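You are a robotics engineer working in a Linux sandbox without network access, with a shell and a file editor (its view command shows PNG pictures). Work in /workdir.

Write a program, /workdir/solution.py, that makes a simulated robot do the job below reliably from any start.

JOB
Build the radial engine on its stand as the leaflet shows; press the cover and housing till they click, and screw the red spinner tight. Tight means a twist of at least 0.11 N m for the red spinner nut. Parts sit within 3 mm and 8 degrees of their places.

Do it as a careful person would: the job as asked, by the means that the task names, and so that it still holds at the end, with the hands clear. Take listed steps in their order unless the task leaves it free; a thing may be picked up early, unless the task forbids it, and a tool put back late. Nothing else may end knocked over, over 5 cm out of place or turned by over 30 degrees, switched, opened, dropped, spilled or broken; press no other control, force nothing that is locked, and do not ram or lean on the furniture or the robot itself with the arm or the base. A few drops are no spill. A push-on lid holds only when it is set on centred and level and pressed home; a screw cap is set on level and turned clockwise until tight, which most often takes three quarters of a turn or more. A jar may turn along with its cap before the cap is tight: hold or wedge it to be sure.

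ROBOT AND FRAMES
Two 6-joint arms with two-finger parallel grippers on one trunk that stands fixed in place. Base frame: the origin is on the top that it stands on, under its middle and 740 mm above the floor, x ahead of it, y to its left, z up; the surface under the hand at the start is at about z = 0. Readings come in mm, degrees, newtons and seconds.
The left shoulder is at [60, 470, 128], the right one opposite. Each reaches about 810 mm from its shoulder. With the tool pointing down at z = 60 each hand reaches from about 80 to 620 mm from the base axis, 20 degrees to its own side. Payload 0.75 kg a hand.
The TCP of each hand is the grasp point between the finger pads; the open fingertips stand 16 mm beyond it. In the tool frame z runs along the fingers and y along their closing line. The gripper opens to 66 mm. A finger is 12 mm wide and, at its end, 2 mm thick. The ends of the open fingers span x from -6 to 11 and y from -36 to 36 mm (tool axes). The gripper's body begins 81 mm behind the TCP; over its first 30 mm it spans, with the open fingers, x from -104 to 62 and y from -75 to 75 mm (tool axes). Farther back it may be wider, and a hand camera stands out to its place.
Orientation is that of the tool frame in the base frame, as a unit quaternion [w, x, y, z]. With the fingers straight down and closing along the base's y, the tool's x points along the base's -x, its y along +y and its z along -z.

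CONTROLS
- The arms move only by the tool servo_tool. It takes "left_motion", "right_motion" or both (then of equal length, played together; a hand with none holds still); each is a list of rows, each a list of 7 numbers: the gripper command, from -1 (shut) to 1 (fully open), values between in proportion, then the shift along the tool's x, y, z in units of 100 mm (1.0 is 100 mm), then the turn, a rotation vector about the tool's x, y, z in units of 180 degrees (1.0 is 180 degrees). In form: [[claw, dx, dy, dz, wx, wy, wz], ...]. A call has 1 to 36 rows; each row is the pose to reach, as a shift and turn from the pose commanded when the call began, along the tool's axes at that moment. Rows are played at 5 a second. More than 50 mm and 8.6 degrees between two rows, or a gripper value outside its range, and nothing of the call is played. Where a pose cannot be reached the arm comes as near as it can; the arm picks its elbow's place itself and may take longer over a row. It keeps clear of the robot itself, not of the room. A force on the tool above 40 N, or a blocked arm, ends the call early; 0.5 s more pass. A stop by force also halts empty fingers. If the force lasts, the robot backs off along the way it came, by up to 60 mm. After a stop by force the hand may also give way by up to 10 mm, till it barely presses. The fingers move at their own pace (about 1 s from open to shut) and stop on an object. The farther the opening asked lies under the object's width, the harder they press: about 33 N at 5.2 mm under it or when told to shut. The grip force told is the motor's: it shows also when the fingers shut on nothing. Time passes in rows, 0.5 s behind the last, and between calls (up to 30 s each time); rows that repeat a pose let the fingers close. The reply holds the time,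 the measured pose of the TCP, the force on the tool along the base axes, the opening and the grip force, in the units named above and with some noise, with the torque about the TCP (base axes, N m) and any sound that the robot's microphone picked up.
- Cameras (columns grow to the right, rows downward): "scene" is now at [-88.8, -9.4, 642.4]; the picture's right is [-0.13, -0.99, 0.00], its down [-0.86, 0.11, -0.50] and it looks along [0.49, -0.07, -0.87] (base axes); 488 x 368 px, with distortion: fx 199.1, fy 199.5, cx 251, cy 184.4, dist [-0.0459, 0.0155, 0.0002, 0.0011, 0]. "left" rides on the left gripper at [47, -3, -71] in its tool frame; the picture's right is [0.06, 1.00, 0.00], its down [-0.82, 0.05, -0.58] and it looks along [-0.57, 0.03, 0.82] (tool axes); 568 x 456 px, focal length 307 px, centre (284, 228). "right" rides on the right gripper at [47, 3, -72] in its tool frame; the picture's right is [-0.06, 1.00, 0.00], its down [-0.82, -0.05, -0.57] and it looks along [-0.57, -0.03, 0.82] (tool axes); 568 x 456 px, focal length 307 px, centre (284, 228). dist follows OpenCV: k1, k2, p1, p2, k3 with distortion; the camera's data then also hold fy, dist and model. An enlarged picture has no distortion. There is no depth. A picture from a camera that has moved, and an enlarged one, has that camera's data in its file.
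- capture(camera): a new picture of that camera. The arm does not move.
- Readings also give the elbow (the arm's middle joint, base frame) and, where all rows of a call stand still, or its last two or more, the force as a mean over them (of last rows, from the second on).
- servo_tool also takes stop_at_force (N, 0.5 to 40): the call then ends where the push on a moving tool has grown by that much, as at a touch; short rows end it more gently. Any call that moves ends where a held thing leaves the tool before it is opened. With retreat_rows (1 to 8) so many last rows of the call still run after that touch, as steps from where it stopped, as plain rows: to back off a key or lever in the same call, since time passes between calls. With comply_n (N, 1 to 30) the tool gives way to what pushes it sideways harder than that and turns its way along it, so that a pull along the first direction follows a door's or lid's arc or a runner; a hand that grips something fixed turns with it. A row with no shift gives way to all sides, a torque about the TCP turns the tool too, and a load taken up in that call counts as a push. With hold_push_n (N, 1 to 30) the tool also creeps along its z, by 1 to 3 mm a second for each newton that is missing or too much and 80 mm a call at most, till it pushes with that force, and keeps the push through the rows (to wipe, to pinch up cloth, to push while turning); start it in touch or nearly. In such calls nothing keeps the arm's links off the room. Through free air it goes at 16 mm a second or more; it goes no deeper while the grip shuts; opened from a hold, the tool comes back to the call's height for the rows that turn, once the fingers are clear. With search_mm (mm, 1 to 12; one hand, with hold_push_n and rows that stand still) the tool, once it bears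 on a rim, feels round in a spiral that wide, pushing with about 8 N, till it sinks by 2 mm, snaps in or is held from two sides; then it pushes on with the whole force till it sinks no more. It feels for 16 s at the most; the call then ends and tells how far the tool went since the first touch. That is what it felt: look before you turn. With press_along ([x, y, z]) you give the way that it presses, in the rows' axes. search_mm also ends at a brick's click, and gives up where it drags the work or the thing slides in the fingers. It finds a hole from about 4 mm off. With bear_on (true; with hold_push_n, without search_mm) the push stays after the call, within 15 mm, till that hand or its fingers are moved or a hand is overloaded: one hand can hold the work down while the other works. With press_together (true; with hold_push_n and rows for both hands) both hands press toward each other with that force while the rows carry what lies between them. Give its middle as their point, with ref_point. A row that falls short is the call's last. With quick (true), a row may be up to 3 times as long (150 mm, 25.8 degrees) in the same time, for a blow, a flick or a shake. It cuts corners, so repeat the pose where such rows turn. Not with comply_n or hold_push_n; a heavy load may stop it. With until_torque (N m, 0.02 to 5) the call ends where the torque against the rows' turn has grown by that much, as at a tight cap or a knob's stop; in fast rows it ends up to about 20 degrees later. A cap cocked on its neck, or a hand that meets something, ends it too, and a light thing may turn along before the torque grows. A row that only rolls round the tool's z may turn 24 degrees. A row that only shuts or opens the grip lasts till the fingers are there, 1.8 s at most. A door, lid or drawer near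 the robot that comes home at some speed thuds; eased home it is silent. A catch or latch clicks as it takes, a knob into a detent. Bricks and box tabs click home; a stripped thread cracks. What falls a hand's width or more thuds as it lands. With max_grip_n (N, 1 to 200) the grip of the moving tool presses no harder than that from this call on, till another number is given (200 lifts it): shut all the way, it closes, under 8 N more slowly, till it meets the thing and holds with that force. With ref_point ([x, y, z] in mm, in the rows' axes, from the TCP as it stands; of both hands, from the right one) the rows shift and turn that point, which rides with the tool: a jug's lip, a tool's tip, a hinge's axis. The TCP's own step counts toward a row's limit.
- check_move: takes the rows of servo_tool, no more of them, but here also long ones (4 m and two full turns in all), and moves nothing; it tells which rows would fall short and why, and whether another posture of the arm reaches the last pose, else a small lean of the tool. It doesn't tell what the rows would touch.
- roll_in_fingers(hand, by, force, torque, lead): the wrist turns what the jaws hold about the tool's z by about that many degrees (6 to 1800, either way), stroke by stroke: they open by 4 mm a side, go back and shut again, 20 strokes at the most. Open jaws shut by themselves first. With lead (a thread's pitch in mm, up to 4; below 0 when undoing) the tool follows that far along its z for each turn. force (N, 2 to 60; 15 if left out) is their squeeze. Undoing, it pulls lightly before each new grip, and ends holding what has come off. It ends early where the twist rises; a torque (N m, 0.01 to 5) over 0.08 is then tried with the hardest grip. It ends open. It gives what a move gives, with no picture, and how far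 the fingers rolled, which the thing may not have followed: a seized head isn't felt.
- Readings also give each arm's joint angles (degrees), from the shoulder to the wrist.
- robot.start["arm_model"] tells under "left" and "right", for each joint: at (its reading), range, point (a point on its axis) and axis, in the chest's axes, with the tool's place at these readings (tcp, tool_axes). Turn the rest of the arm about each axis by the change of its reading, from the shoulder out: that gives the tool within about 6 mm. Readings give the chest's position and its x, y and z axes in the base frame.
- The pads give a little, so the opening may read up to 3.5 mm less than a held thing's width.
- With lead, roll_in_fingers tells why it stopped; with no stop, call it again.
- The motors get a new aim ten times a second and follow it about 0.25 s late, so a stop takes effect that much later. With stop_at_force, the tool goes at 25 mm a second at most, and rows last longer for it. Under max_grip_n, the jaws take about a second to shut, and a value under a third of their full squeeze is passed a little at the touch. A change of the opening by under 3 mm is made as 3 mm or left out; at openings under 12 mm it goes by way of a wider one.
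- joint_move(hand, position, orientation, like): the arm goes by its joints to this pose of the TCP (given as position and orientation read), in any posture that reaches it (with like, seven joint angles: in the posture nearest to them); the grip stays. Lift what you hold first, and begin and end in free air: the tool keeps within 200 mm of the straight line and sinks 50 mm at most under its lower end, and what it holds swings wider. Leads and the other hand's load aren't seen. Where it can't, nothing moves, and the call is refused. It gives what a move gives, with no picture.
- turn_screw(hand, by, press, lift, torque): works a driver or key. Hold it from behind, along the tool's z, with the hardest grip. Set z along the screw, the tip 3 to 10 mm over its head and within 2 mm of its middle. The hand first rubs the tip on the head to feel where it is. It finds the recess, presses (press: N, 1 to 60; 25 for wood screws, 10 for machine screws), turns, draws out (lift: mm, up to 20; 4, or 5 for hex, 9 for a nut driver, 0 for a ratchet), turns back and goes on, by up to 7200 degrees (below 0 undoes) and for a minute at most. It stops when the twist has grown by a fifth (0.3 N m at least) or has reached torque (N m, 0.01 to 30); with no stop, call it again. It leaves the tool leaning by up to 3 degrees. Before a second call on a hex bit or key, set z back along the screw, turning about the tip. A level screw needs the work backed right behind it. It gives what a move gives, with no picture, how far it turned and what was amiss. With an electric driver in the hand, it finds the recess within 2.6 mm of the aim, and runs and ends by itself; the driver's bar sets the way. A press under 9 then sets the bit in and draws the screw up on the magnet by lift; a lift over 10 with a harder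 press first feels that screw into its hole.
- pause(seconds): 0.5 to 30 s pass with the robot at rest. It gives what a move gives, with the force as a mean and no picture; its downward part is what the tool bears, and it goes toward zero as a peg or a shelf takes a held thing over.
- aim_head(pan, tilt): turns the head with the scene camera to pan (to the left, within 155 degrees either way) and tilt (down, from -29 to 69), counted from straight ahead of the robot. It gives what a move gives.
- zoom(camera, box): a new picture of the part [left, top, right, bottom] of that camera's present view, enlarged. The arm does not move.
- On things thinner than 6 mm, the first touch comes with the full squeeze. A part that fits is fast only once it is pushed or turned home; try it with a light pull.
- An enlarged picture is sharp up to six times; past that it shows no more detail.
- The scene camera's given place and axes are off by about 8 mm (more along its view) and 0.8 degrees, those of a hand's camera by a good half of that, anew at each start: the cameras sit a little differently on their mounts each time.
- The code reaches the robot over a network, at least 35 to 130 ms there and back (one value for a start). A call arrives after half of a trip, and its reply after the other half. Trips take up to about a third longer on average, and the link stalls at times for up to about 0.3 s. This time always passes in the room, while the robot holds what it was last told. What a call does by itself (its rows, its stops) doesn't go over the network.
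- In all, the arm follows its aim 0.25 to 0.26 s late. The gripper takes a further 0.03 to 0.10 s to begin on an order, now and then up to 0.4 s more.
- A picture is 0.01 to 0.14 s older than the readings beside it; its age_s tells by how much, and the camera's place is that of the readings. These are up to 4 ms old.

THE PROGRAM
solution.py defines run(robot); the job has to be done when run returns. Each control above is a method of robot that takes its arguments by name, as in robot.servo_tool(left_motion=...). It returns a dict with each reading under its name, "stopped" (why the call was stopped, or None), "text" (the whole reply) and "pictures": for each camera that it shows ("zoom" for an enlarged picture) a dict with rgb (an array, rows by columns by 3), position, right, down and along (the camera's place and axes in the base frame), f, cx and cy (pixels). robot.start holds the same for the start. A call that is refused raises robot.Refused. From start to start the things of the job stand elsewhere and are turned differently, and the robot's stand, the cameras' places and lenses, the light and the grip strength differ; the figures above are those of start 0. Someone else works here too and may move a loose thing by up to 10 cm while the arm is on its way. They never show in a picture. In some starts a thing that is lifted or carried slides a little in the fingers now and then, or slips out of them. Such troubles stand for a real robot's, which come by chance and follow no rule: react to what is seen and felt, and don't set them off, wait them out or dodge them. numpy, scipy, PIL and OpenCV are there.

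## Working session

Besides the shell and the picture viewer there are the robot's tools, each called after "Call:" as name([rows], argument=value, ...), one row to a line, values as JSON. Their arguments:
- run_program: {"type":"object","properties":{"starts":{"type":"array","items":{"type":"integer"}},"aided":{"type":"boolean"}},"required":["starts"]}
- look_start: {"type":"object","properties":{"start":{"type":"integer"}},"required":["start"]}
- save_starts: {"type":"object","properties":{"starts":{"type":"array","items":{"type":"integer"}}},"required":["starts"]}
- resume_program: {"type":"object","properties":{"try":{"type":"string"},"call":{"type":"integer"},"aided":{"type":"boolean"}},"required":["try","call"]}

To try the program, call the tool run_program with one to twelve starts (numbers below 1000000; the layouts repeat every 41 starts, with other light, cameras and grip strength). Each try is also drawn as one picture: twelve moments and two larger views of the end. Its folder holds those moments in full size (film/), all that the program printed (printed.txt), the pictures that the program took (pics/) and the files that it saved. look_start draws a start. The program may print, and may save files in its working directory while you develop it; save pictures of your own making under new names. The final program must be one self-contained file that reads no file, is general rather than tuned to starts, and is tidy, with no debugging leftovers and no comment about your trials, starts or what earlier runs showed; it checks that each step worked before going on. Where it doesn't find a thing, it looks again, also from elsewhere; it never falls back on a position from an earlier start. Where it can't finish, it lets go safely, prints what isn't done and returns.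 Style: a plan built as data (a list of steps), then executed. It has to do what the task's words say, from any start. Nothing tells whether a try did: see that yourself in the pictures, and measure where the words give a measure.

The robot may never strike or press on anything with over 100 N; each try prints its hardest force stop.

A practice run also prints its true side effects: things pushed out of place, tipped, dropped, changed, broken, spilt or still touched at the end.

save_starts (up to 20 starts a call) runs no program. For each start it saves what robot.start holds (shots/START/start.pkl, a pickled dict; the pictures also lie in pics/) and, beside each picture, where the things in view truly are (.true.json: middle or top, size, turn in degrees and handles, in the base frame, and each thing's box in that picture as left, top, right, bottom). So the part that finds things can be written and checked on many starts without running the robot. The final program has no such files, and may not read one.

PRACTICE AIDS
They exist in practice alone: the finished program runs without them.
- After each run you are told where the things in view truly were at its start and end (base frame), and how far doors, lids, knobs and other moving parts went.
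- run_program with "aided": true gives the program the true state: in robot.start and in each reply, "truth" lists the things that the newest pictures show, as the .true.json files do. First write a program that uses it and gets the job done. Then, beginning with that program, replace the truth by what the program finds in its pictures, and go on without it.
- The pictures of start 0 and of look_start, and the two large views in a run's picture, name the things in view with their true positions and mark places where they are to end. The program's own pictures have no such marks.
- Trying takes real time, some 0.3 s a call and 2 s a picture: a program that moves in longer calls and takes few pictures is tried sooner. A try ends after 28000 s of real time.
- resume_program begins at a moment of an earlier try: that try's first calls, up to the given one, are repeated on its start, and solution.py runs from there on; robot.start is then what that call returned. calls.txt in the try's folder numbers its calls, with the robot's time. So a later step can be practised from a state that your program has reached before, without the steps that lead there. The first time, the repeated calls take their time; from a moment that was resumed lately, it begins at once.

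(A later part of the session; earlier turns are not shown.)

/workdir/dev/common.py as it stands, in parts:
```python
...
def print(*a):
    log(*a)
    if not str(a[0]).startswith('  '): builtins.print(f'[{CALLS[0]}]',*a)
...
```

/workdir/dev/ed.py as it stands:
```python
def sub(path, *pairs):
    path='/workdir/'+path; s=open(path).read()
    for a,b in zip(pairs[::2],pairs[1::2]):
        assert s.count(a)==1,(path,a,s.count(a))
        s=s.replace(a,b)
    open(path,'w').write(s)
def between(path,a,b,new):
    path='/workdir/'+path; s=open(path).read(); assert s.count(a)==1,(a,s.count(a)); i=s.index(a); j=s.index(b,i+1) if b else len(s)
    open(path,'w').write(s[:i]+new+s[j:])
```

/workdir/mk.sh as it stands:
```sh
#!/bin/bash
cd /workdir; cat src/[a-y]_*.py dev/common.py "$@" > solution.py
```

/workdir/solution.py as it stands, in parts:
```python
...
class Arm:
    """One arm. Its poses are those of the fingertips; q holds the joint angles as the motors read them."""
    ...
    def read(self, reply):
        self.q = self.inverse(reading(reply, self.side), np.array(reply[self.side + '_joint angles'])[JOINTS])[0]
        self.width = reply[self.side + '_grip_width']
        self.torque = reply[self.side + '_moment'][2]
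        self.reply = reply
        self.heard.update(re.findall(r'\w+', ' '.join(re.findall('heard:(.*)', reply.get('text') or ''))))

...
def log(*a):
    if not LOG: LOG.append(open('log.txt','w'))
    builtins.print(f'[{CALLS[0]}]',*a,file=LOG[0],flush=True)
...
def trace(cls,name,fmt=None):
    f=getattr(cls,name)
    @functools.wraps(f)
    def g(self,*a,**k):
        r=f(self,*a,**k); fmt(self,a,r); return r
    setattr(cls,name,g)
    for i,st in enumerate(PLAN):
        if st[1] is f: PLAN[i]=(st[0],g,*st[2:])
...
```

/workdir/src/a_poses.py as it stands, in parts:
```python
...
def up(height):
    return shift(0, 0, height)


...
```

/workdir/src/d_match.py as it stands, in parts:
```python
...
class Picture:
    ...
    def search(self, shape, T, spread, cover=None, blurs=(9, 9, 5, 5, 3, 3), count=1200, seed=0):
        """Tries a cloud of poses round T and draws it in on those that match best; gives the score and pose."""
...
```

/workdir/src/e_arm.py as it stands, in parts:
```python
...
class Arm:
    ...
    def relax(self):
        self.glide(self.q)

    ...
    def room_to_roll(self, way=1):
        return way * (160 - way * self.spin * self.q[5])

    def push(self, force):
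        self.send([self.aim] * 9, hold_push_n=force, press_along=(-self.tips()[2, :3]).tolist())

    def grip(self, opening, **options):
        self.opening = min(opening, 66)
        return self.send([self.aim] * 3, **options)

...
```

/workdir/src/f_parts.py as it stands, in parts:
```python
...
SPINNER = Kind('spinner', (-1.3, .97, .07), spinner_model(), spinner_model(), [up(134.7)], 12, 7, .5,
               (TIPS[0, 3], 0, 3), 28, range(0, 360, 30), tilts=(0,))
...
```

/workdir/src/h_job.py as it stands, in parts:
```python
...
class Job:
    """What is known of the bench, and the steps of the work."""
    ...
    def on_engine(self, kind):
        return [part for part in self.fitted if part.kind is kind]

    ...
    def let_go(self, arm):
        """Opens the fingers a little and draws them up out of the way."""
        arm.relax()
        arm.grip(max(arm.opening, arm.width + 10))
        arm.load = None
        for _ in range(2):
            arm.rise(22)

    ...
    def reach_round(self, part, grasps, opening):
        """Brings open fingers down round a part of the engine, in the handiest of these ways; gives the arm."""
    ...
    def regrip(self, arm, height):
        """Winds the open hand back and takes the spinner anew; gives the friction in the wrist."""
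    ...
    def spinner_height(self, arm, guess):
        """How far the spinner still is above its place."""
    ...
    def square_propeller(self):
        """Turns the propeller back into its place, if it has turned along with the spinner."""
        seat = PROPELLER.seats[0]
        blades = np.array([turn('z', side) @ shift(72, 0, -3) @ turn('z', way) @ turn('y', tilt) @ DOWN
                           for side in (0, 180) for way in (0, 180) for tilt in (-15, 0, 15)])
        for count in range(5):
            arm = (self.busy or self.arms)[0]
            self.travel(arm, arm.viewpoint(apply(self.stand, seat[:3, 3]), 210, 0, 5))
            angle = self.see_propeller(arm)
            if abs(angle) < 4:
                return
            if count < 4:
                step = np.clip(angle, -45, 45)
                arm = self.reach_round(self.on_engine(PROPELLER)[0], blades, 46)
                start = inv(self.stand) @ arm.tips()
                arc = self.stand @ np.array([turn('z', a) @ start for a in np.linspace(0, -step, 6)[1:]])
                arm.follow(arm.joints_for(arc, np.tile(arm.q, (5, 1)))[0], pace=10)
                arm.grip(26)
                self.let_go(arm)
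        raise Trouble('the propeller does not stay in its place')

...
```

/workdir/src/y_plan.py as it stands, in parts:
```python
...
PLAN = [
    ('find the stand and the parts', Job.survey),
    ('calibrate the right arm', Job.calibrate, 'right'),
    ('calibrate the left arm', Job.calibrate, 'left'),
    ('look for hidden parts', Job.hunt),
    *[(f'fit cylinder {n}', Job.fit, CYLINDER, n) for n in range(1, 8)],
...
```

```bash
cd /workdir && python3 - <<'E'
exec(open('dev/ed.py').read())
sub('src/h_job.py',"step = np.clip(angle, -45, 45)\n","step = np.clip(angle, -45, 45) + np.sign(angle) * (4 + count / 2)\n")
E
cat > dev/x_yaw.py <<'E'
def _yaws(robot):
    t=robot.capture(camera='left').get('truth') or []
    d={x['name'].split()[-1]:(x['yaw'],x['centre'][2]) for x in t if any(w in x['name'] for w in('spinner','housing','propeller','cover'))}
    rel=(d['nut'][0]-d['housing'][0])%360 if 'nut' in d and 'housing' in d else None
    log('      YAWS',d,'nut-housing',rel)
_roll=Arm.roll
def roll(arm,angle,pace,**k):
    r=_roll(arm,angle,pace,**k)
    if angle>0: _yaws(arm.robot)
    return r
Arm.roll=roll
trace(Job,'see_propeller',lambda j,a,r: _yaws(j.robot))
E
ls runs/036_start86/s_*.pkl | tail -30 | tr '\n' ' '; echo "RESUME='/workdir/runs/036_start86/s_680.pkl'" > dev/x_res.py; ./mk.sh dev/x_yaw.py dev/x_res.py; python3 -c "import ast;ast.parse(open('solution.py').read())"
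```

```text
runs/036_start86/s_0.pkl runs/036_start86/s_114.pkl runs/036_start86/s_14.pkl runs/036_start86/s_152.pkl runs/036_start86/s_240.pkl runs/036_start86/s_274.pkl runs/036_start86/s_29.pkl runs/036_start86/s_306.pkl runs/036_start86/s_353.pkl runs/036_start86/s_389.pkl runs/036_start86/s_401.pkl runs/036_start86/s_434.pkl runs/036_start86/s_46.pkl runs/036_start86/s_467.pkl runs/036_start86/s_474.pkl runs/036_start86/s_491.pkl runs/036_start86/s_523.pkl runs/036_start86/s_559.pkl runs/036_start86/s_597.pkl runs/036_start86/s_610.pkl runs/036_start86/s_642.pkl runs/036_start86/s_680.pkl runs/036_start86/s_781.pkl runs/036_start86/s_798.pkl runs/036_start86/s_80.pkl runs/036_start86/s_820.pkl runs/036_start86/s_848.pkl 
```

Call:
resume_program(try="036_start86", call=680, aided=true)

```text
start 86: the program ran to its end; ended at 865 s after 112 calls; force stops 0; side effects: none; picture: runs/037_start86/film.png
truly, at the start (base frame, mm): finned cylinder middle [538.0, 364.0, 16.0], turned 163.0 degrees; finned cylinder middle [508.0, 436.0, 17.0], turned 108.0 degrees; finned cylinder middle [413.0, 204.0, 18.0], turned -143.0 degrees; finned cylinder middle [382.0, 363.0, 18.0], turned -166.0 degrees; finned cylinder middle [331.0, 286.0, 18.0], turned -18.0 degrees; finned cylinder middle [341.0, 172.0, 18.0], turned 73.0 degrees; finned cylinder middle [243.0, 363.0, 18.0], turned 142.0 degrees; planet gear middle [344.0, -107.0, 12.0], turned -44.0 degrees; planet gear middle [485.0, -283.0, 12.0], turned -131.0 degrees; planet gear middle [381.0, -337.0, 12.0], turned 159.0 degrees; planet gear middle [343.0, -394.0, 12.0], turned -96.0 degrees; wooden propeller middle [244.0, -371.0, 12.0], turned 84.0 degrees; crankcase cover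 middle [445.0, -190.0, 18.0], turned -90.0 degrees; blue gear housing middle [499.0, -369.0, 37.0], turned -123.0 degrees; red spinner nut middle [213.0, 264.0, 21.0], turned -16.0 degrees; engine stand middle [372.0, 15.0, 40.0], turned -90.0 degrees
truly, at the end (base frame, mm): finned cylinder middle [314.0, -10.0, 58.0], turned -155.0 degrees; finned cylinder middle [358.0, 77.0, 58.0], turned 102.0 degrees; finned cylinder middle [409.0, -33.0, 58.0], turned -52.0 degrees; finned cylinder middle [315.0, 44.0, 58.0], turned 153.0 degrees; finned cylinder middle [410.0, 64.0, 58.0], turned 50.0 degrees; finned cylinder middle [356.0, -44.0, 58.0], turned -104.0 degrees; wooden propeller middle [370.0, 17.0, 127.0], turned -89.0 degrees; crankcase cover middle [371.0, 16.0, 80.0], turned -3.0 degrees; blue gear housing middle [371.0, 16.0, 110.0], turned -168.0 degrees; red spinner nut middle [371.0, 16.0, 150.0], turned 123.0 degrees; putty pack middle [309.0, -655.0, 14.0], turned -90.0 degrees; grass pack middle [241.0, -655.0, 12.0], turned -91.0 degrees; pigment set middle [171.0, -668.0, 17.0], turned -92.0 degrees; red tray middle [300.0, 665.0, 14.0], turned -90.0 degrees; address label middle [330.0, -810.0, 75.0], turned -90.0 degrees; wheel set middle [100.0, -668.0, 15.0], turned -90.0 degrees
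[767] The spinner took 0.17 N m.
[792] The engine is built.
[792] end t 865.0 real 1502
```

```bash
cd /workdir && cat runs/037_start86/log.txt | cut -c1-190 | grep -v 'see_engine\|see_seat\|np.float64(-\|grip (48' | head -120
```

```text
[680] STEP screw the spinner tight t 0.0 real 937
[684]    home_in [ 0.21 -0.05 -1.39 -0.    0.08 -0.08] [ 1.2 -2.9  3.8]
[687]    seat [ 0.06 -0.05  1.56  0.32  0.03  4.71]
[695]    home_in [-0.07  0.34  0.08 -0.09  0.17 -0.05] [-2.5  3.   0.7]
[696]    grip (0,) 25.9
[697]    roll (np.float64(319.88419271875955), 12) True -159.3 0.07 138.5
[698]       YAWS {'propeller': (-128.0, 127.0), 'cover': (1.0, 80.0), 'housing': (-105.0, 110.0), 'nut': (0.0, 154.0)} nut-housing 105.0
[701]    seat [ 0.03 -0.2  -0.12  0.05  0.08  0.09]
[709]    home_in [-0.68 -0.05  0.24  0.07 -0.08  0.1 ] [ 1.7 -2.5  4.4]
[710]    grip (0,) 25.9
[711]    roll (np.float64(320.1062239051878), 12) True -159.8 0.07 137.5
[712]       YAWS {'propeller': (-128.0, 127.0), 'cover': (1.0, 80.0), 'housing': (-105.0, 110.0), 'nut': (39.0, 153.0)} nut-housing 144.0
[715]    seat [-0.03 -0.19 -0.03  0.14 -0.03  4.05]
[721]    home_in [-0.3  -0.21  1.    0.08 -0.15 -0.19] [-0.7 -0.1  2.1]
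[722]    grip (0,) 25.9
[723]    roll (np.float64(320.2252319859904), 12) True -159.9 0.13 135.3
[724]       YAWS {'propeller': (-128.0, 127.0), 'cover': (1.0, 80.0), 'housing': (-105.0, 110.0), 'nut': (77.0, 152.0)} nut-housing 182.0
[727]    seat [-0.08 -0.2  -0.01  0.08 -0.04 -1.72]
[733]    home_in [ 0.29  0.65 -1.3  -0.03  0.09  0.33] [ 1.  -2.2  3.9]
[734]    grip (0,) 26.2
[735]    roll (np.float64(320.0979932222382), 12) True -159.5 0.08 137.7
[736]       YAWS {'propeller': (-49.0, 127.0), 'cover': (1.0, 80.0), 'housing': (-105.0, 110.0), 'nut': (114.0, 151.0)} nut-housing 219.0
[739]    seat [ 0.17 -0.04 -0.08  0.03  0.09  1.41]
[745]    home_in [-0.23 -0.6   0.69 -0.19  0.07 -0.27] [ 1.3 -2.6  4.3]
[746]    grip (0,) 26.6
[747]    roll (np.float64(266.4052258389688), 12) True -105.5 0.12 136.7
[748]       YAWS {'propeller': (165.0, 127.0), 'cover': (0.0, 80.0), 'housing': (-105.0, 110.0), 'nut': (-152.0, 150.0)} nut-housing 313.0
[751]    seat [-0.03 -0.14 -0.05  0.1  -0.01  4.3 ]
[757]    home_in [ 0.22  0.13  0.14  0.08 -0.05  0.17] [-2.1  0.7  2.5]
[758]    grip (0,) 25.9
[759]    push (10,) [363.22  19.9  135.73] [ 5.3 -8.4 14.8]
[760]    roll (25, 3.2) True 135.6 0.2 135.4
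[761]       YAWS {'propeller': (-7.0, 127.0), 'cover': (-2.0, 80.0), 'housing': (-112.0, 110.0), 'nut': (-173.0, 150.0)} nut-housing 299.0
[762]    roll (25, 3.2) True 110.6 0.21 134.5
[763]       YAWS {'propeller': (-17.0, 127.0), 'cover': (-3.0, 80.0), 'housing': (-125.0, 110.0), 'nut': (166.0, 150.0)} nut-housing 291.0
[764]    roll (25, 3.2) True 85.7 0.28 134.1
[765]       YAWS {'propeller': (-37.0, 127.0), 'cover': (-4.0, 80.0), 'housing': (-147.0, 110.0), 'nut': (144.0, 150.0)} nut-housing 291.0
[766]    roll (25, 3.2) True 61.0 0.3 133.7
[767]       YAWS {'propeller': (-58.0, 127.0), 'cover': (-4.0, 80.0), 'housing': (-168.0, 110.0), 'nut': (122.0, 150.0)} nut-housing 290.0
[767] The spinner took 0.17 N m.
[769]    grip (36.2,) 36.2
[771] STEP make sure that both catches still hold t 829.9 real 1445
[771] STEP set the propeller straight t 829.9 real 1445
[773]       see_propeller propeller 0.93
[773]    propeller 32.87808442165573
[774]       YAWS {'propeller': (-58.0, 127.0), 'cover': (-3.0, 80.0), 'housing': (-168.0, 110.0), 'nut': (123.0, 150.0)} nut-housing 291.0
[780]    home_in [ 0.18  0.73 -0.84 -0.08  0.02 -0.06] [1.5 1.1 3.3]
[783]    grip (26,) 25.9
[785]    grip (35.9,) 35.8
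[789]       see_propeller propeller 0.93
[789]    propeller 1.835428642470319
[790]       YAWS {'propeller': (-89.0, 127.0), 'cover': (-3.0, 80.0), 'housing': (-168.0, 110.0), 'nut': (123.0, 150.0)} nut-housing 291.0
[790] STEP take the hands away t 858.6 real 1497
[792] The engine is built.
[792] end t 865.0 real 1502
```

```bash
cd /workdir && cat > dev/x_ramp.py <<'E'
def screw(self):
    arm = self.reach_round(self.on_engine(SPINNER)[0], up(4) @ SPINNER.grasps, SPINNER.width + 20)
    height, frictions = self.spinner_height(arm, 4), []
    for _ in range(8):
        if height < .7:
            break
        frictions += self.regrip(arm, height)
        arm.roll(min(arm.room_to_roll(), (height-.5) * 290), 12, until_torque=.13)
        arm.grip(SPINNER.width + 20)
        height = self.spinner_height(arm, max(height - 1.1, 0))
    log('BASELINE')
    self.regrip(arm,1); arm.grip(48)
    for _ in range(8): _roll(arm,25,3.2)
    for force,n in ((0,12),(0,4),(5,5),(10,4),(14,4),(18,3),(22,3)):
        log('FORCE',force)
        self.regrip(arm,4)
        if force: arm.push(force)
        for _ in range(n):
            arm.roll(25,3.2,**(dict(hold_push_n=force) if force else {}))
            log('        F',force_(arm),arm.reply['left_moment'],arm.reply['left_grip_force'])
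        arm.relax()
    log('UNDO')
    self.regrip(arm,4); arm.grip(48); _roll(arm,200,22); arm.grip(0); arm.push(22)
    for _ in range(5):
        _roll(arm,-15,3.2,hold_push_n=22); _yaws(arm.robot)
    self.let_go(arm)
    raise Halt
force_=force
for i,st in enumerate(PLAN):
    if st[1] is Job.screw: PLAN[i]=(st[0],screw)
E
./mk.sh dev/x_yaw.py dev/x_res.py dev/x_ramp.py
```

```text
(no output)
```

Call:
resume_program(try="036_start86", call=680, aided=true)

```text
start 86: the program ran to its end; ended at 1069 s after 293 calls; force stops 0; side effects: none; picture: runs/038_start86/film.png
truly, at the start (base frame, mm): finned cylinder middle [538.0, 364.0, 16.0], turned 163.0 degrees; finned cylinder middle [508.0, 436.0, 17.0], turned 108.0 degrees; finned cylinder middle [413.0, 204.0, 18.0], turned -143.0 degrees; finned cylinder middle [382.0, 363.0, 18.0], turned -166.0 degrees; finned cylinder middle [331.0, 286.0, 18.0], turned -18.0 degrees; finned cylinder middle [341.0, 172.0, 18.0], turned 73.0 degrees; finned cylinder middle [243.0, 363.0, 18.0], turned 142.0 degrees; planet gear middle [344.0, -107.0, 12.0], turned -44.0 degrees; planet gear middle [485.0, -283.0, 12.0], turned -131.0 degrees; planet gear middle [381.0, -337.0, 12.0], turned 159.0 degrees; planet gear middle [343.0, -394.0, 12.0], turned -96.0 degrees; wooden propeller middle [244.0, -371.0, 12.0], turned 84.0 degrees; crankcase cover middle [445.0, -190.0, 18.0], turned -90.0 degrees; blue gear housing middle [499.0, -369.0, 37.0], turned -123.0 degrees; red spinner nut middle [213.0, 264.0, 21.0], turned -16.0 degrees; engine stand middle [372.0, 15.0, 40.0], turned -90.0 degrees
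truly, at the end (base frame, mm): finned cylinder middle [324.0, -24.0, 58.0], turned -157.0 degrees; finned cylinder middle [370.0, 61.0, 58.0], turned 100.0 degrees; finned cylinder middle [417.0, -50.0, 57.0], turned -54.0 degrees; finned cylinder middle [327.0, 30.0, 58.0], turned 151.0 degrees; finned cylinder middle [422.0, 46.0, 58.0], turned 48.0 degrees; finned cylinder middle [364.0, -60.0, 58.0], turned -106.0 degrees; wooden propeller middle [412.0, -16.0, 131.0], turned 167.0 degrees; crankcase cover middle [405.0, -12.0, 84.0], turned -22.0 degrees; blue gear housing middle [409.0, -14.0, 114.0], turned -171.0 degrees; red spinner nut middle [414.0, -18.0, 154.0], turned 120.0 degrees; putty pack middle [309.0, -655.0, 14.0], turned -90.0 degrees; grass pack middle [241.0, -655.0, 12.0], turned -91.0 degrees; red tray middle [300.0, 665.0, 14.0], turned -90.0 degrees; pigment set middle [171.0, -668.0, 17.0], turned -92.0 degrees; address label middle [330.0, -810.0, 75.0], turned -90.0 degrees; wheel set middle [100.0, -668.0, 15.0], turned -90.0 degrees
[806] Trouble: the fingers have missed the spinner.
[806] failed: screw the spinner tight
[838] Trouble: the spinner cannot be made out.
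[838] failed: screw the spinner tight
[866] Trouble: the stand cannot be made out.
[866] failed: screw the spinner tight
[898] Trouble: the spinner cannot be made out.
[898] failed: screw the spinner tight
[924] Trouble: the spinner cannot be made out.
[924] failed: screw the spinner tight
[956] Trouble: the stand cannot be made out.
[956] failed: screw the spinner tight
[973] Not done: screw the spinner tight; make sure that both catches still hold; set the propeller straight; take the hands away
[973] end t 1068.0 real 918
```

```bash
cd /workdir && sed -n '1,/Trouble/p' runs/038_start86/log.txt | cut -c1-190 | grep -v 'see_engine\|see_seat\|np.float64(-\|grip (48' | sed "s/'propeller'/p/; s/'cover'/c/; s/'housing'/h/; s/'nut'/n/"
```

```text
[680] STEP screw the spinner tight t 0.0 real 0
[684]    home_in [ 0.69 -0.18 -0.93 -0.09  0.28 -0.22] [ 0.9 -2.3  3.5]
[687]    seat [-0.04 -0.12  1.44  0.35 -0.05  0.34]
[693]    home_in [-0.25  0.26 -0.78 -0.01 -0.26  0.27] [ 0.9 -2.3  4.1]
[694]    grip (0,) 25.9
[695]    roll (np.float64(320.1310864789423), 12) True -159.9 0.1 141.5
[696]       YAWS {p: (61.0, 127.0), c: (1.0, 80.0), h: (-105.0, 110.0), n: (-1.0, 154.0)} nut-housing 104.0
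[699]    seat [-0.2  -0.42  0.14  0.36 -0.08 -0.56]
[705]    home_in [-0.07  0.38  0.71  0.09  0.1  -0.02] [ 0.8 -1.1  3.7]
[706]    grip (0,) 25.6
[707]    roll (np.float64(319.7292977473762), 12) True -159.8 0.1 138.9
[708]       YAWS {p: (61.0, 127.0), c: (1.0, 80.0), h: (-105.0, 110.0), n: (39.0, 153.0)} nut-housing 144.0
[711]    seat [-0.19 -0.43  0.08  0.38 -0.07 -0.45]
[717]    home_in [ 0.09 -0.13 -0.17 -0.1   0.17 -0.03] [ 1.3 -2.5  4. ]
[718]    grip (0,) 25.9
[719]    roll (np.float64(320.0604895803224), 12) True -160.0 0.08 138.4
[720]       YAWS {p: (81.0, 127.0), c: (1.0, 80.0), h: (-105.0, 110.0), n: (77.0, 152.0)} nut-housing 182.0
[723]    seat [-0.01 -0.15 -0.26  0.21  0.1  -1.57]
[729]    home_in [-0.33 -0.06  1.08 -0.01 -0.24  0.14] [ 1.1 -3.1  3.8]
[730]    grip (0,) 26.2
[731]    roll (np.float64(320.1298880352879), 12) True -159.8 0.13 133.8
[732]       YAWS {p: (129.0, 127.0), c: (0.0, 80.0), h: (-105.0, 110.0), n: (115.0, 151.0)} nut-housing 220.0
[735]    seat [ 0.1  -0.22  0.05  0.19  0.07  3.48]
[741]    home_in [ 0.5   0.1  -0.26  0.04  0.02  0.01] [ 1.6 -2.6  3.4]
[742]    grip (0,) 26.6
[743]    roll (np.float64(156.5099344848707), 12) True 4.0 0.13 135.2
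[744]       YAWS {p: (-139.0, 127.0), c: (0.0, 80.0), h: (-105.0, 110.0), n: (-42.0, 150.0)} nut-housing 63.0
[747]    seat [ 0.23  0.24  0.34 -0.11  0.05  0.89]
[747] BASELINE
[753]    home_in [-0.57 -0.31  0.52  0.03 -0.1   0.01] [ 1.3 -2.6  4.6]
[754]    grip (0,) 25.9
[756]    roll (25, 3.2) True 135.6 0.06 134.8
[757]    roll (25, 3.2) True 110.6 0.12 130.4
[758]    roll (25, 3.2) True 85.3 0.1 134.7
[759]    roll (25, 3.2) True 60.4 0.09 131.4
[760]    roll (25, 3.2) True 35.4 0.1 131.9
[761]    roll (25, 3.2) True 10.5 0.09 127.9
[762]    roll (25, 3.2) True -14.8 0.11 134.0
[763]    roll (25, 3.2) True -39.8 0.1 132.9
[763] FORCE 0
[769]    home_in [ 0.04 -0.04  0.87 -0.24 -0.05 -0.07] [-4.9  5.2 -0.6]
[770]    grip (0,) 26.2
[771]    roll (25, 3.2) True 135.4 0.06 139.4
[772]       YAWS {p: (-151.0, 127.0), c: (0.0, 80.0), h: (-105.0, 110.0), n: (-66.0, 150.0)} nut-housing 39.0
[772]         F [  8.5 -12.4   9.9] [0.15, -0.03, 0.06] 33.0
[773]    roll (25, 3.2) True 110.4 0.11 139.2
[774]       YAWS {p: (-151.0, 127.0), c: (0.0, 80.0), h: (-105.0, 110.0), n: (-91.0, 150.0)} nut-housing 14.0
[774]         F [-7.5 10.6 -0.4] [-0.12, -0.21, 0.11] 32.8
[775]    roll (25, 3.2) True 85.5 0.18 139.2
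[776]       YAWS {p: (-151.0, 127.0), c: (0.0, 80.0), h: (-105.0, 110.0), n: (-115.0, 150.0)} nut-housing 350.0
[776]         F [-10.8  14.5  -0.4] [-0.19, -0.27, 0.18] 32.3
[777]    roll (25, 3.2) True 60.5 0.07 139.1
[778]       YAWS {p: (-151.0, 127.0), c: (0.0, 80.0), h: (-105.0, 110.0), n: (-140.0, 150.0)} nut-housing 325.0
[778]         F [  8.7 -13.   10.2] [0.12, 0.09, 0.07] 33.4
[779]    roll (25, 3.2) True 35.6 0.19 139.0
[780]       YAWS {p: (-153.0, 127.0), c: (0.0, 80.0), h: (-107.0, 110.0), n: (-165.0, 150.0)} nut-housing 302.0
[780]         F [  8.  -12.3  10.7] [0.13, 0.11, 0.19] 33.1
[781]    roll (25, 3.2) True 10.8 0.26 139.0
[782]       YAWS {p: (-163.0, 127.0), c: (-3.0, 80.0), h: (-118.0, 110.0), n: (173.0, 150.0)} nut-housing 291.0
[782]         F [-3.8  4.4 -0.1] [0.06, 0.03, 0.26] 33.1
[783]    roll (25, 3.2) True -14.2 0.31 138.9
[784]       YAWS {p: (-175.0, 127.0), c: (-5.0, 80.0), h: (-133.0, 110.0), n: (158.0, 150.0)} nut-housing 291.0
[784]         F [  7.5 -11.2  10. ] [0.14, 0.07, 0.31] 32.6
[785]    roll (25, 3.2) True -39.4 0.21 138.9
[786]       YAWS {p: (177.0, 127.0), c: (-6.0, 80.0), h: (-142.0, 110.0), n: (149.0, 150.0)} nut-housing 291.0
[786]         F [ 6.4 -7.9  9.4] [0.23, -0.08, 0.21] 32.8
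[787]    roll (25, 3.2) True -64.3 0.23 139.0
[788]       YAWS {p: (171.0, 127.0), c: (-7.0, 80.0), h: (-149.0, 110.0), n: (142.0, 150.0)} nut-housing 291.0
[788]         F [-11.   16.7  -0.3] [-0.06, -0.19, 0.23] 32.8
[789]    servo_tool SAYS ['stopped in row 8 (left hand): the held thing left the tool; the commanded pose is now the measured one']
[789]    roll (25, 3.2) False -88.1 -0.09 138.9
[790]       YAWS {p: (163.0, 127.0), c: (-9.0, 80.0), h: (-157.0, 110.0), n: (135.0, 150.0)} nut-housing 292.0
[790]         F [ 2.5 -3.   1.4] [0.07, 0.06, -0.09] 24.1
[791]    roll (25, 3.2) True -112.1 0.1 139.1
[792]       YAWS {p: (163.0, 127.0), c: (-9.0, 80.0), h: (-157.0, 110.0), n: (135.0, 150.0)} nut-housing 292.0
[792]         F [-5.9  7.8 -4.2] [-0.07, 0.0, 0.1] 24.0
[793]    roll (25, 3.2) True -137.1 0.1 139.1
[794]       YAWS {p: (163.0, 127.0), c: (-9.0, 80.0), h: (-157.0, 110.0), n: (135.0, 150.0)} nut-housing 292.0
[794]         F [ 2.5 -2.7  1.2] [0.14, 0.07, 0.1] 24.7
[795] FORCE 0
[798]    servo_tool SAYS ['heard: pop']
[805]    home_in [ 0.17  0.18 -0.92  0.19 -0.01 -0.05] [ 0.8 -2.2  4.6]
[806]    grip (0,) 0.0
[806] Trouble: the fingers have missed the spinner.
```

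```bash
cd /workdir && sed -i 's/for force,n in ((0,12),(0,4),(5,5),(10,4),(14,4),(18,3),(22,3)):/for force,n in ((10,9),(14,3),(18,3),(22,2),(26,2)):/; s/for _ in range(8): _roll(arm,25,3.2)/pass/' dev/x_ramp.py && ./mk.sh dev/x_yaw.py dev/x_res.py dev/x_ramp.py && echo "STOP='recover'" >> solution.py
```

```text
(no output)
```

Call:
resume_program(try="036_start86", call=680, aided=true)

```text
start 86: the program ran to its end; ended at 938 s after 193 calls; force stops 0; side effects: none; picture: runs/039_start86/film.png
truly, at the start (base frame, mm): finned cylinder middle [538.0, 364.0, 16.0], turned 163.0 degrees; finned cylinder middle [508.0, 436.0, 17.0], turned 108.0 degrees; finned cylinder middle [413.0, 204.0, 18.0], turned -143.0 degrees; finned cylinder middle [382.0, 363.0, 18.0], turned -166.0 degrees; finned cylinder middle [331.0, 286.0, 18.0], turned -18.0 degrees; finned cylinder middle [341.0, 172.0, 18.0], turned 73.0 degrees; finned cylinder middle [243.0, 363.0, 18.0], turned 142.0 degrees; planet gear middle [344.0, -107.0, 12.0], turned -44.0 degrees; planet gear middle [485.0, -283.0, 12.0], turned -131.0 degrees; planet gear middle [381.0, -337.0, 12.0], turned 159.0 degrees; planet gear middle [343.0, -394.0, 12.0], turned -96.0 degrees; wooden propeller middle [244.0, -371.0, 12.0], turned 84.0 degrees; crankcase cover middle [445.0, -190.0, 18.0], turned -90.0 degrees; blue gear housing middle [499.0, -369.0, 37.0], turned -123.0 degrees; red spinner nut middle [213.0, 264.0, 21.0], turned -16.0 degrees; engine stand middle [372.0, 15.0, 40.0], turned -90.0 degrees
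truly, at the end (base frame, mm): finned cylinder middle [317.0, -14.0, 58.0], turned -154.0 degrees; finned cylinder middle [359.0, 74.0, 58.0], turned 103.0 degrees; finned cylinder middle [411.0, -34.0, 58.0], turned -51.0 degrees; finned cylinder middle [317.0, 40.0, 58.0], turned 155.0 degrees; finned cylinder middle [434.0, 14.0, 58.0], turned 0.0 degrees; finned cylinder middle [411.0, 62.0, 58.0], turned 52.0 degrees; finned cylinder middle [359.0, -47.0, 58.0], turned -103.0 degrees; wooden propeller middle [372.0, 13.0, 127.0], turned 122.0 degrees; crankcase cover middle [373.0, 14.0, 80.0], turned 3.0 degrees; blue gear housing middle [373.0, 14.0, 110.0], turned -171.0 degrees; red spinner nut middle [373.0, 14.0, 150.0], turned 169.0 degrees; engine stand middle [375.0, 14.0, 40.0], turned -90.0 degrees; cream work board middle [356.0, 15.0, 3.0], turned -90.0 degrees; putty pack middle [309.0, -655.0, 14.0], turned -90.0 degrees; grass pack middle [241.0, -655.0, 12.0], turned -91.0 degrees; radial engine leaflet middle [630.0, 15.0, 133.0], turned -90.0 degrees
[873] end t 937.5 real 895
```

```bash
cd /workdir && sed -n '/BASELINE/,/Trouble/p' runs/039_start86/log.txt | cut -c1-190 | grep -v 'see_engine\|see_seat\|np.float64(-\|grip (48' | sed "s/'propeller'/p/; s/'cover'/c/; s/'housing'/h/; s/'nut'/n/"
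```

```text
[757] BASELINE
[763]    home_in [ 0.32  0.68 -0.18  0.1   0.37  0.25] [-2.4  1.4  1.7]
[764]    grip (0,) 26.9
[765] FORCE 10
[771]    home_in [-0.2  -0.1   0.52  0.08 -0.2  -0.1 ] [ 1.6 -3.   3.3]
[772]    grip (0,) 26.9
[773]    push (10,) [363.79  20.63 137.5 ] [ 5.3 -8.7 15.8]
[774]    roll (25, 3.2) True 134.7 0.13 137.2
[775]       YAWS {p: (-147.0, 127.0), c: (1.0, 80.0), h: (-105.0, 110.0), n: (-10.0, 150.0)} nut-housing 95.0
[775]         F [ 4.9 -6.7 17.6] [0.31, 0.19, 0.13] 33.8
[776]    roll (25, 3.2) True 109.5 0.13 136.9
[777]       YAWS {p: (-147.0, 127.0), c: (1.0, 80.0), h: (-105.0, 110.0), n: (-36.0, 150.0)} nut-housing 69.0
[777]         F [-5.5  6.  12.8] [0.12, -0.02, 0.13] 33.0
[778]    roll (25, 3.2) True 84.8 0.14 136.6
[779]       YAWS {p: (-147.0, 127.0), c: (1.0, 80.0), h: (-105.0, 110.0), n: (-60.0, 150.0)} nut-housing 45.0
[779]         F [-0.3 -0.1 14.9] [0.34, 0.31, 0.14] 33.0
[780]    roll (25, 3.2) True 60.0 0.14 136.3
[781]       YAWS {p: (-147.0, 127.0), c: (1.0, 80.0), h: (-105.0, 110.0), n: (-85.0, 150.0)} nut-housing 20.0
[781]         F [-7.4  8.7  8. ] [-0.03, -0.11, 0.14] 32.6
[782]    roll (25, 3.2) True 34.8 0.14 136.3
[783]       YAWS {p: (-147.0, 127.0), c: (1.0, 80.0), h: (-105.0, 110.0), n: (-111.0, 150.0)} nut-housing 354.0
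[783]         F [-5.5  7.1 10.8] [0.04, -0.13, 0.14] 32.5
[784]    roll (25, 3.2) True 9.8 0.15 136.1
[785]       YAWS {p: (-147.0, 127.0), c: (1.0, 80.0), h: (-105.0, 110.0), n: (-136.0, 150.0)} nut-housing 329.0
[785]         F [-6.8  9.2 10.7] [-0.08, -0.15, 0.15] 33.2
[786]    roll (25, 3.2) True -15.1 0.21 135.6
[787]       YAWS {p: (-148.0, 127.0), c: (0.0, 80.0), h: (-106.0, 110.0), n: (-161.0, 150.0)} nut-housing 305.0
[787]         F [-2.5  1.4 13.9] [0.05, 0.05, 0.21] 32.9
[788]    roll (25, 3.2) True -39.8 0.23 135.2
[789]       YAWS {p: (-157.0, 127.0), c: (-3.0, 80.0), h: (-116.0, 110.0), n: (175.0, 150.0)} nut-housing 291.0
[789]         F [ 3.8 -7.6 18.8] [0.15, 0.26, 0.23] 32.6
[790]    roll (25, 3.2) True -64.9 0.24 132.2
[791]       YAWS {p: (-166.0, 127.0), c: (-3.0, 80.0), h: (-122.0, 110.0), n: (169.0, 150.0)} nut-housing 291.0
[791]         F [-2.  -0.2 12.3] [0.11, 0.0, 0.24] 33.1
[792] FORCE 14
[798]    home_in [ 0.18 -0.35 -0.89  0.11  0.22  0.08] [ 1.2 -2.7  4.4]
[799]    grip (0,) 26.6
[800]    push (14,) [364.39  19.99 141.18] [ 3.9 -5.3 19. ]
[801]    roll (25, 3.2) True 135.5 0.28 138.6
[802]       YAWS {p: (25.0, 127.0), c: (-3.0, 80.0), h: (-130.0, 110.0), n: (161.0, 150.0)} nut-housing 291.0
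[802]         F [-4.5  2.3 15. ] [0.02, 0.1, 0.28] 33.4
[803]    roll (25, 3.2) True 110.2 0.21 135.3
[804]       YAWS {p: (18.0, 127.0), c: (-3.0, 80.0), h: (-139.0, 110.0), n: (152.0, 150.0)} nut-housing 291.0
[804]         F [-5.2  5.5 11.7] [0.11, 0.07, 0.21] 32.8
[805]    roll (25, 3.2) True 84.7 0.07 130.5
[806]       YAWS {p: (12.0, 127.0), c: (-3.0, 80.0), h: (-145.0, 110.0), n: (146.0, 150.0)} nut-housing 291.0
[806]         F [ 0.2 -4.9 20.2] [0.49, 0.08, 0.07] 32.8
[807] FORCE 18
[813]    home_in [-0.93 -0.81  0.49 -0.27 -0.11 -0.2 ] [ 2.2 -2.9  3.6]
[814]    grip (0,) 26.6
[815]    push (18,) [364.41  20.55 139.53] [ 1.1 -1.9 22.5]
[816]    roll (25, 3.2) True 133.7 0.05 133.5
[817]       YAWS {p: (41.0, 127.0), c: (-3.0, 80.0), h: (-150.0, 110.0), n: (141.0, 150.0)} nut-housing 291.0
[817]         F [-1.3  1.  18.2] [0.07, 0.16, 0.05] 32.8
[818]    roll (25, 3.2) True 109.0 0.3 128.3
[819]       YAWS {p: (35.0, 127.0), c: (-3.0, 80.0), h: (-157.0, 110.0), n: (134.0, 150.0)} nut-housing 291.0
[819]         F [-2.8  1.8 19.6] [0.02, -0.12, 0.3] 33.0
[820]    roll (25, 3.2) True 84.1 0.25 120.9
[821]       YAWS {p: (16.0, 127.0), c: (-3.0, 80.0), h: (-165.0, 110.0), n: (126.0, 150.0)} nut-housing 291.0
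[821]         F [-0.9 -0.7 21.7] [0.16, -0.01, 0.25] 32.7
[822] FORCE 22
[828]    home_in [ 0.84  0.65 -0.7   0.2   0.13  0.25] [ 1.6 -2.2  4.5]
[829]    grip (0,) 26.9
[830]    push (22,) [364.69  18.97 140.59] [ 2.6 -3.4 26.4]
[831]    roll (25, 3.2) True 134.8 0.31 132.0
[832]       YAWS {p: (46.0, 127.0), c: (-3.0, 80.0), h: (-169.0, 110.0), n: (122.0, 150.0)} nut-housing 291.0
[832]         F [-1.8  1.5 22.7] [0.26, 0.19, 0.31] 33.1
[833]    roll (25, 3.2) True 109.3 0.06 117.9
[834]       YAWS {p: (52.0, 127.0), c: (-3.0, 80.0), h: (-174.0, 110.0), n: (117.0, 150.0)} nut-housing 291.0
[834]         F [ 2.9 -8.3 22.3] [0.4, 0.17, 0.06] 33.2
[835] FORCE 26
[841]    home_in [-0.22 -0.41 -0.08  0.08 -0.21 -0.32] [-0.2 -1.5  3.5]
[842]    grip (0,) 26.9
[843]    push (26,) [365.18  18.14 134.39] [ 2.7 -3.8 26.6]
[844]    roll (25, 3.2) True 134.6 0.28 121.0
[845]       YAWS {p: (61.0, 127.0), c: (-3.0, 80.0), h: (-177.0, 110.0), n: (114.0, 150.0)} nut-housing 291.0
[845]         F [ 1.1 -3.8 27.3] [0.19, 0.26, 0.28] 33.3
[846]    roll (25, 3.2) True 109.3 0.36 121.1
[847]       YAWS {p: (51.0, 127.0), c: (-3.0, 80.0), h: (172.0, 110.0), n: (103.0, 150.0)} nut-housing 291.0
[847]         F [-11.9  12.8  20.9] [-0.05, -0.1, 0.36] 33.0
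[848] UNDO
[854]    home_in [-0.52  0.18  0.86 -0.12  0.07  0.41] [ 0.2 -1.2  2.6]
[855]    grip (0,) 26.2
[857]    roll (200, 22) True -40.6 0.06 135.9
[858]    grip (0,) 26.6
[859]    push (22,) [365.    28.58 134.57] [ 1.8 -0.2 25.9]
[860]    servo_tool SAYS ['heard: pop']
[860]    roll (-15, 3.2) True -27.4 -0.32 130.7
[861]       YAWS {p: (61.0, 127.0), c: (-2.0, 80.0), h: (174.0, 110.0), n: (110.0, 150.0)} nut-housing 296.0
[862]    servo_tool SAYS ['heard: snap']
[862]    roll (-15, 3.2) True -12.3 -0.35 130.8
[863]       YAWS {p: (76.0, 127.0), c: (-1.0, 80.0), h: (179.0, 110.0), n: (125.0, 150.0)} nut-housing 306.0
[864]    roll (-15, 3.2) True 2.7 -0.25 131.1
[865]       YAWS {p: (91.0, 127.0), c: (1.0, 80.0), h: (-177.0, 110.0), n: (139.0, 150.0)} nut-housing 316.0
[866]    roll (-15, 3.2) True 17.8 -0.28 130.9
[867]       YAWS {p: (106.0, 127.0), c: (2.0, 80.0), h: (-174.0, 110.0), n: (154.0, 150.0)} nut-housing 328.0
[868]    roll (-15, 3.2) True 32.9 -0.29 130.9
[869]       YAWS {p: (121.0, 127.0), c: (3.0, 80.0), h: (-171.0, 110.0), n: (169.0, 150.0)} nut-housing 340.0
[871]    grip (35.6,) 35.5
[873] end t 937.5 real 895
```

```bash
cd /workdir && python3 - <<'E'
import re,glob,numpy as np
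for d in sorted(glob.glob('runs/03[56]_start*')):
    L=open(d+'/log.txt').read()
    if 'STEP screw' not in L: continue
    L=L[L.index('STEP screw'):].split('\n'); fr=[]; out=[]; down=[]
    for l in L:
        m=re.search(r'roll \((?:np.float64\()?(-?[\d.]+)\)?, ([\d.]+)\) (\w+) (\S+) (\S+) (\S+)',l)
        if m:
            a,pace,ok,q,t,z=m.groups(); t=float(t)
            if pace=='22': fr.append(abs(t))
            elif pace=='12': down.append(f'{abs(t):.2f}' if ok=='True' else 'STOP')
            else: out.append((abs(t) if ok=='True' else None,float(z)))
        m=re.search(r'push \((\d+),\) \[ *\S+ +\S+ +(\S+?) *\]',l)
        if m: out.append(f'|{m[1]}@{float(m[2]):.0f}')
        if 'took' in l: break
    f=np.median(fr)
    print(d[5:],f'fr {f:.2f}±{np.std(fr):.2f} down',*down,'\n      ',*[o if isinstance(o,str) else ('STOP' if o[0] is None else f'{(o[0]-f)*100:.0f}')+f'({o[1]-135:.0f})' for o in out])
E
```

```text
035_start41 fr nan±nan down 
      
035_start44 fr nan±nan down 
      
035_start49 fr nan±nan down 
      
036_start18 fr 0.08±0.01 down 0.10 0.12 0.11 0.10 0.11 
       |10@135 2(0) 14(-0) 13(-0) STOP(-1)
036_start83 fr 0.08±0.03 down 0.12 0.09 0.10 0.10 0.10 
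       |10@137 8(1) 10(1) 24(0) 26(-0)
036_start86 fr 0.09±0.02 down 0.11 0.10 0.07 0.11 0.26 
       |10@137 15(0) 18(-3) |13@138 11(1) 14(0) 13(-2) |16@134 -3(-6) |10@136 23(0) 12(-1) 13(-2)
036_start87 fr 0.09±0.02 down 0.13 0.10 0.05 0.13 0.08 
       |10@137 5(2) 3(2) 12(1) STOP(1)
036_start88 fr 0.11±0.02 down 0.12 0.15 0.15 0.15 
       |10@135 1(-0) 2(-0) 2(-0) 2(-1) 1(-1) 4(-1) 1(-1) -3(-2) 5(-2) -2(-2) 8(-2) 36(-2) |13@137 STOP(2)
036_start89 fr 0.10±0.03 down 0.11 0.08 0.10 0.13 0.12 
       |10@134 11(-1) 14(-2) 18(-3)
036_start91 fr 0.09±0.03 down 0.10 0.12 0.16 0.11 STOP 
       |10@137 16(0) 19(-1) |13@135 STOP(-0)
036_start92 fr 0.11±0.02 down 0.15 0.12 0.12 0.12 0.21 
       |10@136 10(0) 16(0) 21(-1)
036_start93 fr 0.08±0.02 down 0.11 0.07 0.15 0.13 STOP 
       |10@138 13(0) 14(-1) |13@136 STOP(-0)
036_start94 fr 0.10±0.03 down 0.11 0.14 0.14 0.14 0.09 
       |10@137 14(2) 20(1) 12(-1)
036_start95 fr 0.09±0.02 down 0.11 0.12 0.10 0.10 STOP 
       |10@137 14(1) 12(-0) STOP(-0)
036_start96 fr 0.07±0.02 down 0.09 0.11 0.05 0.08 STOP 
       |10@136 19(0) 13(-0) 22(-1)
numpy/_core/fromnumeric.py:3860: RuntimeWarning: Mean of empty slice.
  return _methods._mean(a, axis=axis, dtype=dtype,
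numpy/_core/_methods.py:144: RuntimeWarning: invalid value encountered in scalar divide
  ret = ret.dtype.type(ret / rcount)
numpy/_core/_methods.py:222: RuntimeWarning: Degrees of freedom <= 0 for slice
  ret = _var(a, axis=axis, dtype=dtype, out=out, ddof=ddof,
numpy/_core/_methods.py:180: RuntimeWarning: invalid value encountered in divide
  arrmean = um.true_divide(arrmean, div, out=arrmean,
numpy/_core/_methods.py:214: RuntimeWarning: invalid value encountered in scalar divide
  ret = ret.dtype.type(ret / rcount)
```

```bash
cd /workdir && sed -n '/STEP start the spinner/,/STEP screw/p' runs/036_start88/log.txt | cut -c1-170 | grep -v 'see_\|   held'; grep -n "SAYS" runs/036_start88/log.txt | cut -c1-200;  grep -B12 -A12 "pop" runs/036_start94/log.txt | cut -c1-170 | grep -v 'see_\|   held'; grep -n "SAYS" runs/036_start94/log.txt | cut -c1-200
```

```text
[650] STEP start the spinner on its thread t 633.5 real 1084
[650]   CHOOSE spinner [206.   123.21   5.     0.     0.    -0.03] seat 0 left grasp 0 0
[655]       locate spinner 0.87
[655]   CHOOSE spinner [209.46 125.4    5.06   0.19  -0.45   4.86] seat 0 left grasp 0 0
[659]    home_in [-0.34  0.31 -0.35  0.01  0.17  0.2 ] [-0.8 -1.7  2.3]
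[661]    grip (0,) 25.8
[675]    home_in [ 0.03  0.01 -1.12  0.21  0.27 -0.01] [-1.4  0.8  1.2]
[677]    both: stand [379.55  14.73   0.44   0.27  -0.63   0.19] rel [-0.17  0.07 17.83 -0.53 -0.48  0.59]
[679]    lined up [ 0.16 -0.28  5.67  0.36 -0.76  0.15]
[680]    sink [9.7] [-8.  11.5  1.6] load z 141.2
[681]    servo_tool SAYS ['heard: pop']
[681]    roll (np.float64(296.9428652246941), 10) True -159.7 0.14 141.9
[683]    both: stand [377.44  14.73   0.42   0.29   1.04   0.46] rel [-0.05 -0.92  4.92  1.24 -0.98 62.85]
[685]    servo_tool SAYS ['heard: snap']
[685]    grip (35.8,) 36.0
[689]    seat [ 0.08 -0.43  6.03  0.75 -0.02  0.29]
[689] STEP screw the spinner tight t 684.1 real 1186
251:[373]    servo_tool SAYS ['heard: snap']
426:[616]    servo_tool SAYS ['heard: snap']
467:[681]    servo_tool SAYS ['heard: pop']
473:[685]    servo_tool SAYS ['heard: snap']
554:[778]    servo_tool SAYS ['stopped in row 3 (left hand): the torque grew by the amount asked; the commanded pose is now the measured one']
[702]   CHOOSE spinner [227.61 -59.67   7.88   0.01  -0.11   1.92] seat 0 left grasp 0 0
[704]    home_in [-0.54  0.75 -0.56 -0.3   0.31 -0.29] [ 0.5 -2.3  3.6]
[706]    grip (0,) 26.4
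[714]    home_in [-0.59 -0.23  0.58 -0.23 -0.13  0.47] [ 0.2 -2.1  2.2]
[716]    both: stand [369.89  14.16   0.01   0.27  -0.42  -0.17] rel [-0.72  0.15 16.26 -0.61 -0.04  0.06]
[718]    lined up [ 0.15 -0.27  3.27  0.27 -0.49  0.14]
[719]    sink [7.3] [-8.8 10.7  0.8] load z 141.5
[720]    servo_tool SAYS ['heard: pop']
[720]    roll (np.float64(300.62465041522864), 10) True -159.7 0.1 142.1
[722]    both: stand [368.47  13.58   0.79  -0.02   0.87  -0.04] rel [-0.   -0.94  5.21  0.94 -0.37 61.54]
[724]    servo_tool SAYS ['heard: snap']
[724]    grip (35.6,) 35.6
[728]    seat [ 0.18 -0.16  5.84  0.18  0.12 -3.51]
[728] STEP screw the spinner tight t 706.4 real 1239
283:[426]    servo_tool SAYS ['heard: snap']
456:[655]    servo_tool SAYS ['heard: snap']
503:[720]    servo_tool SAYS ['heard: pop']
509:[724]    servo_tool SAYS ['heard: snap']
```

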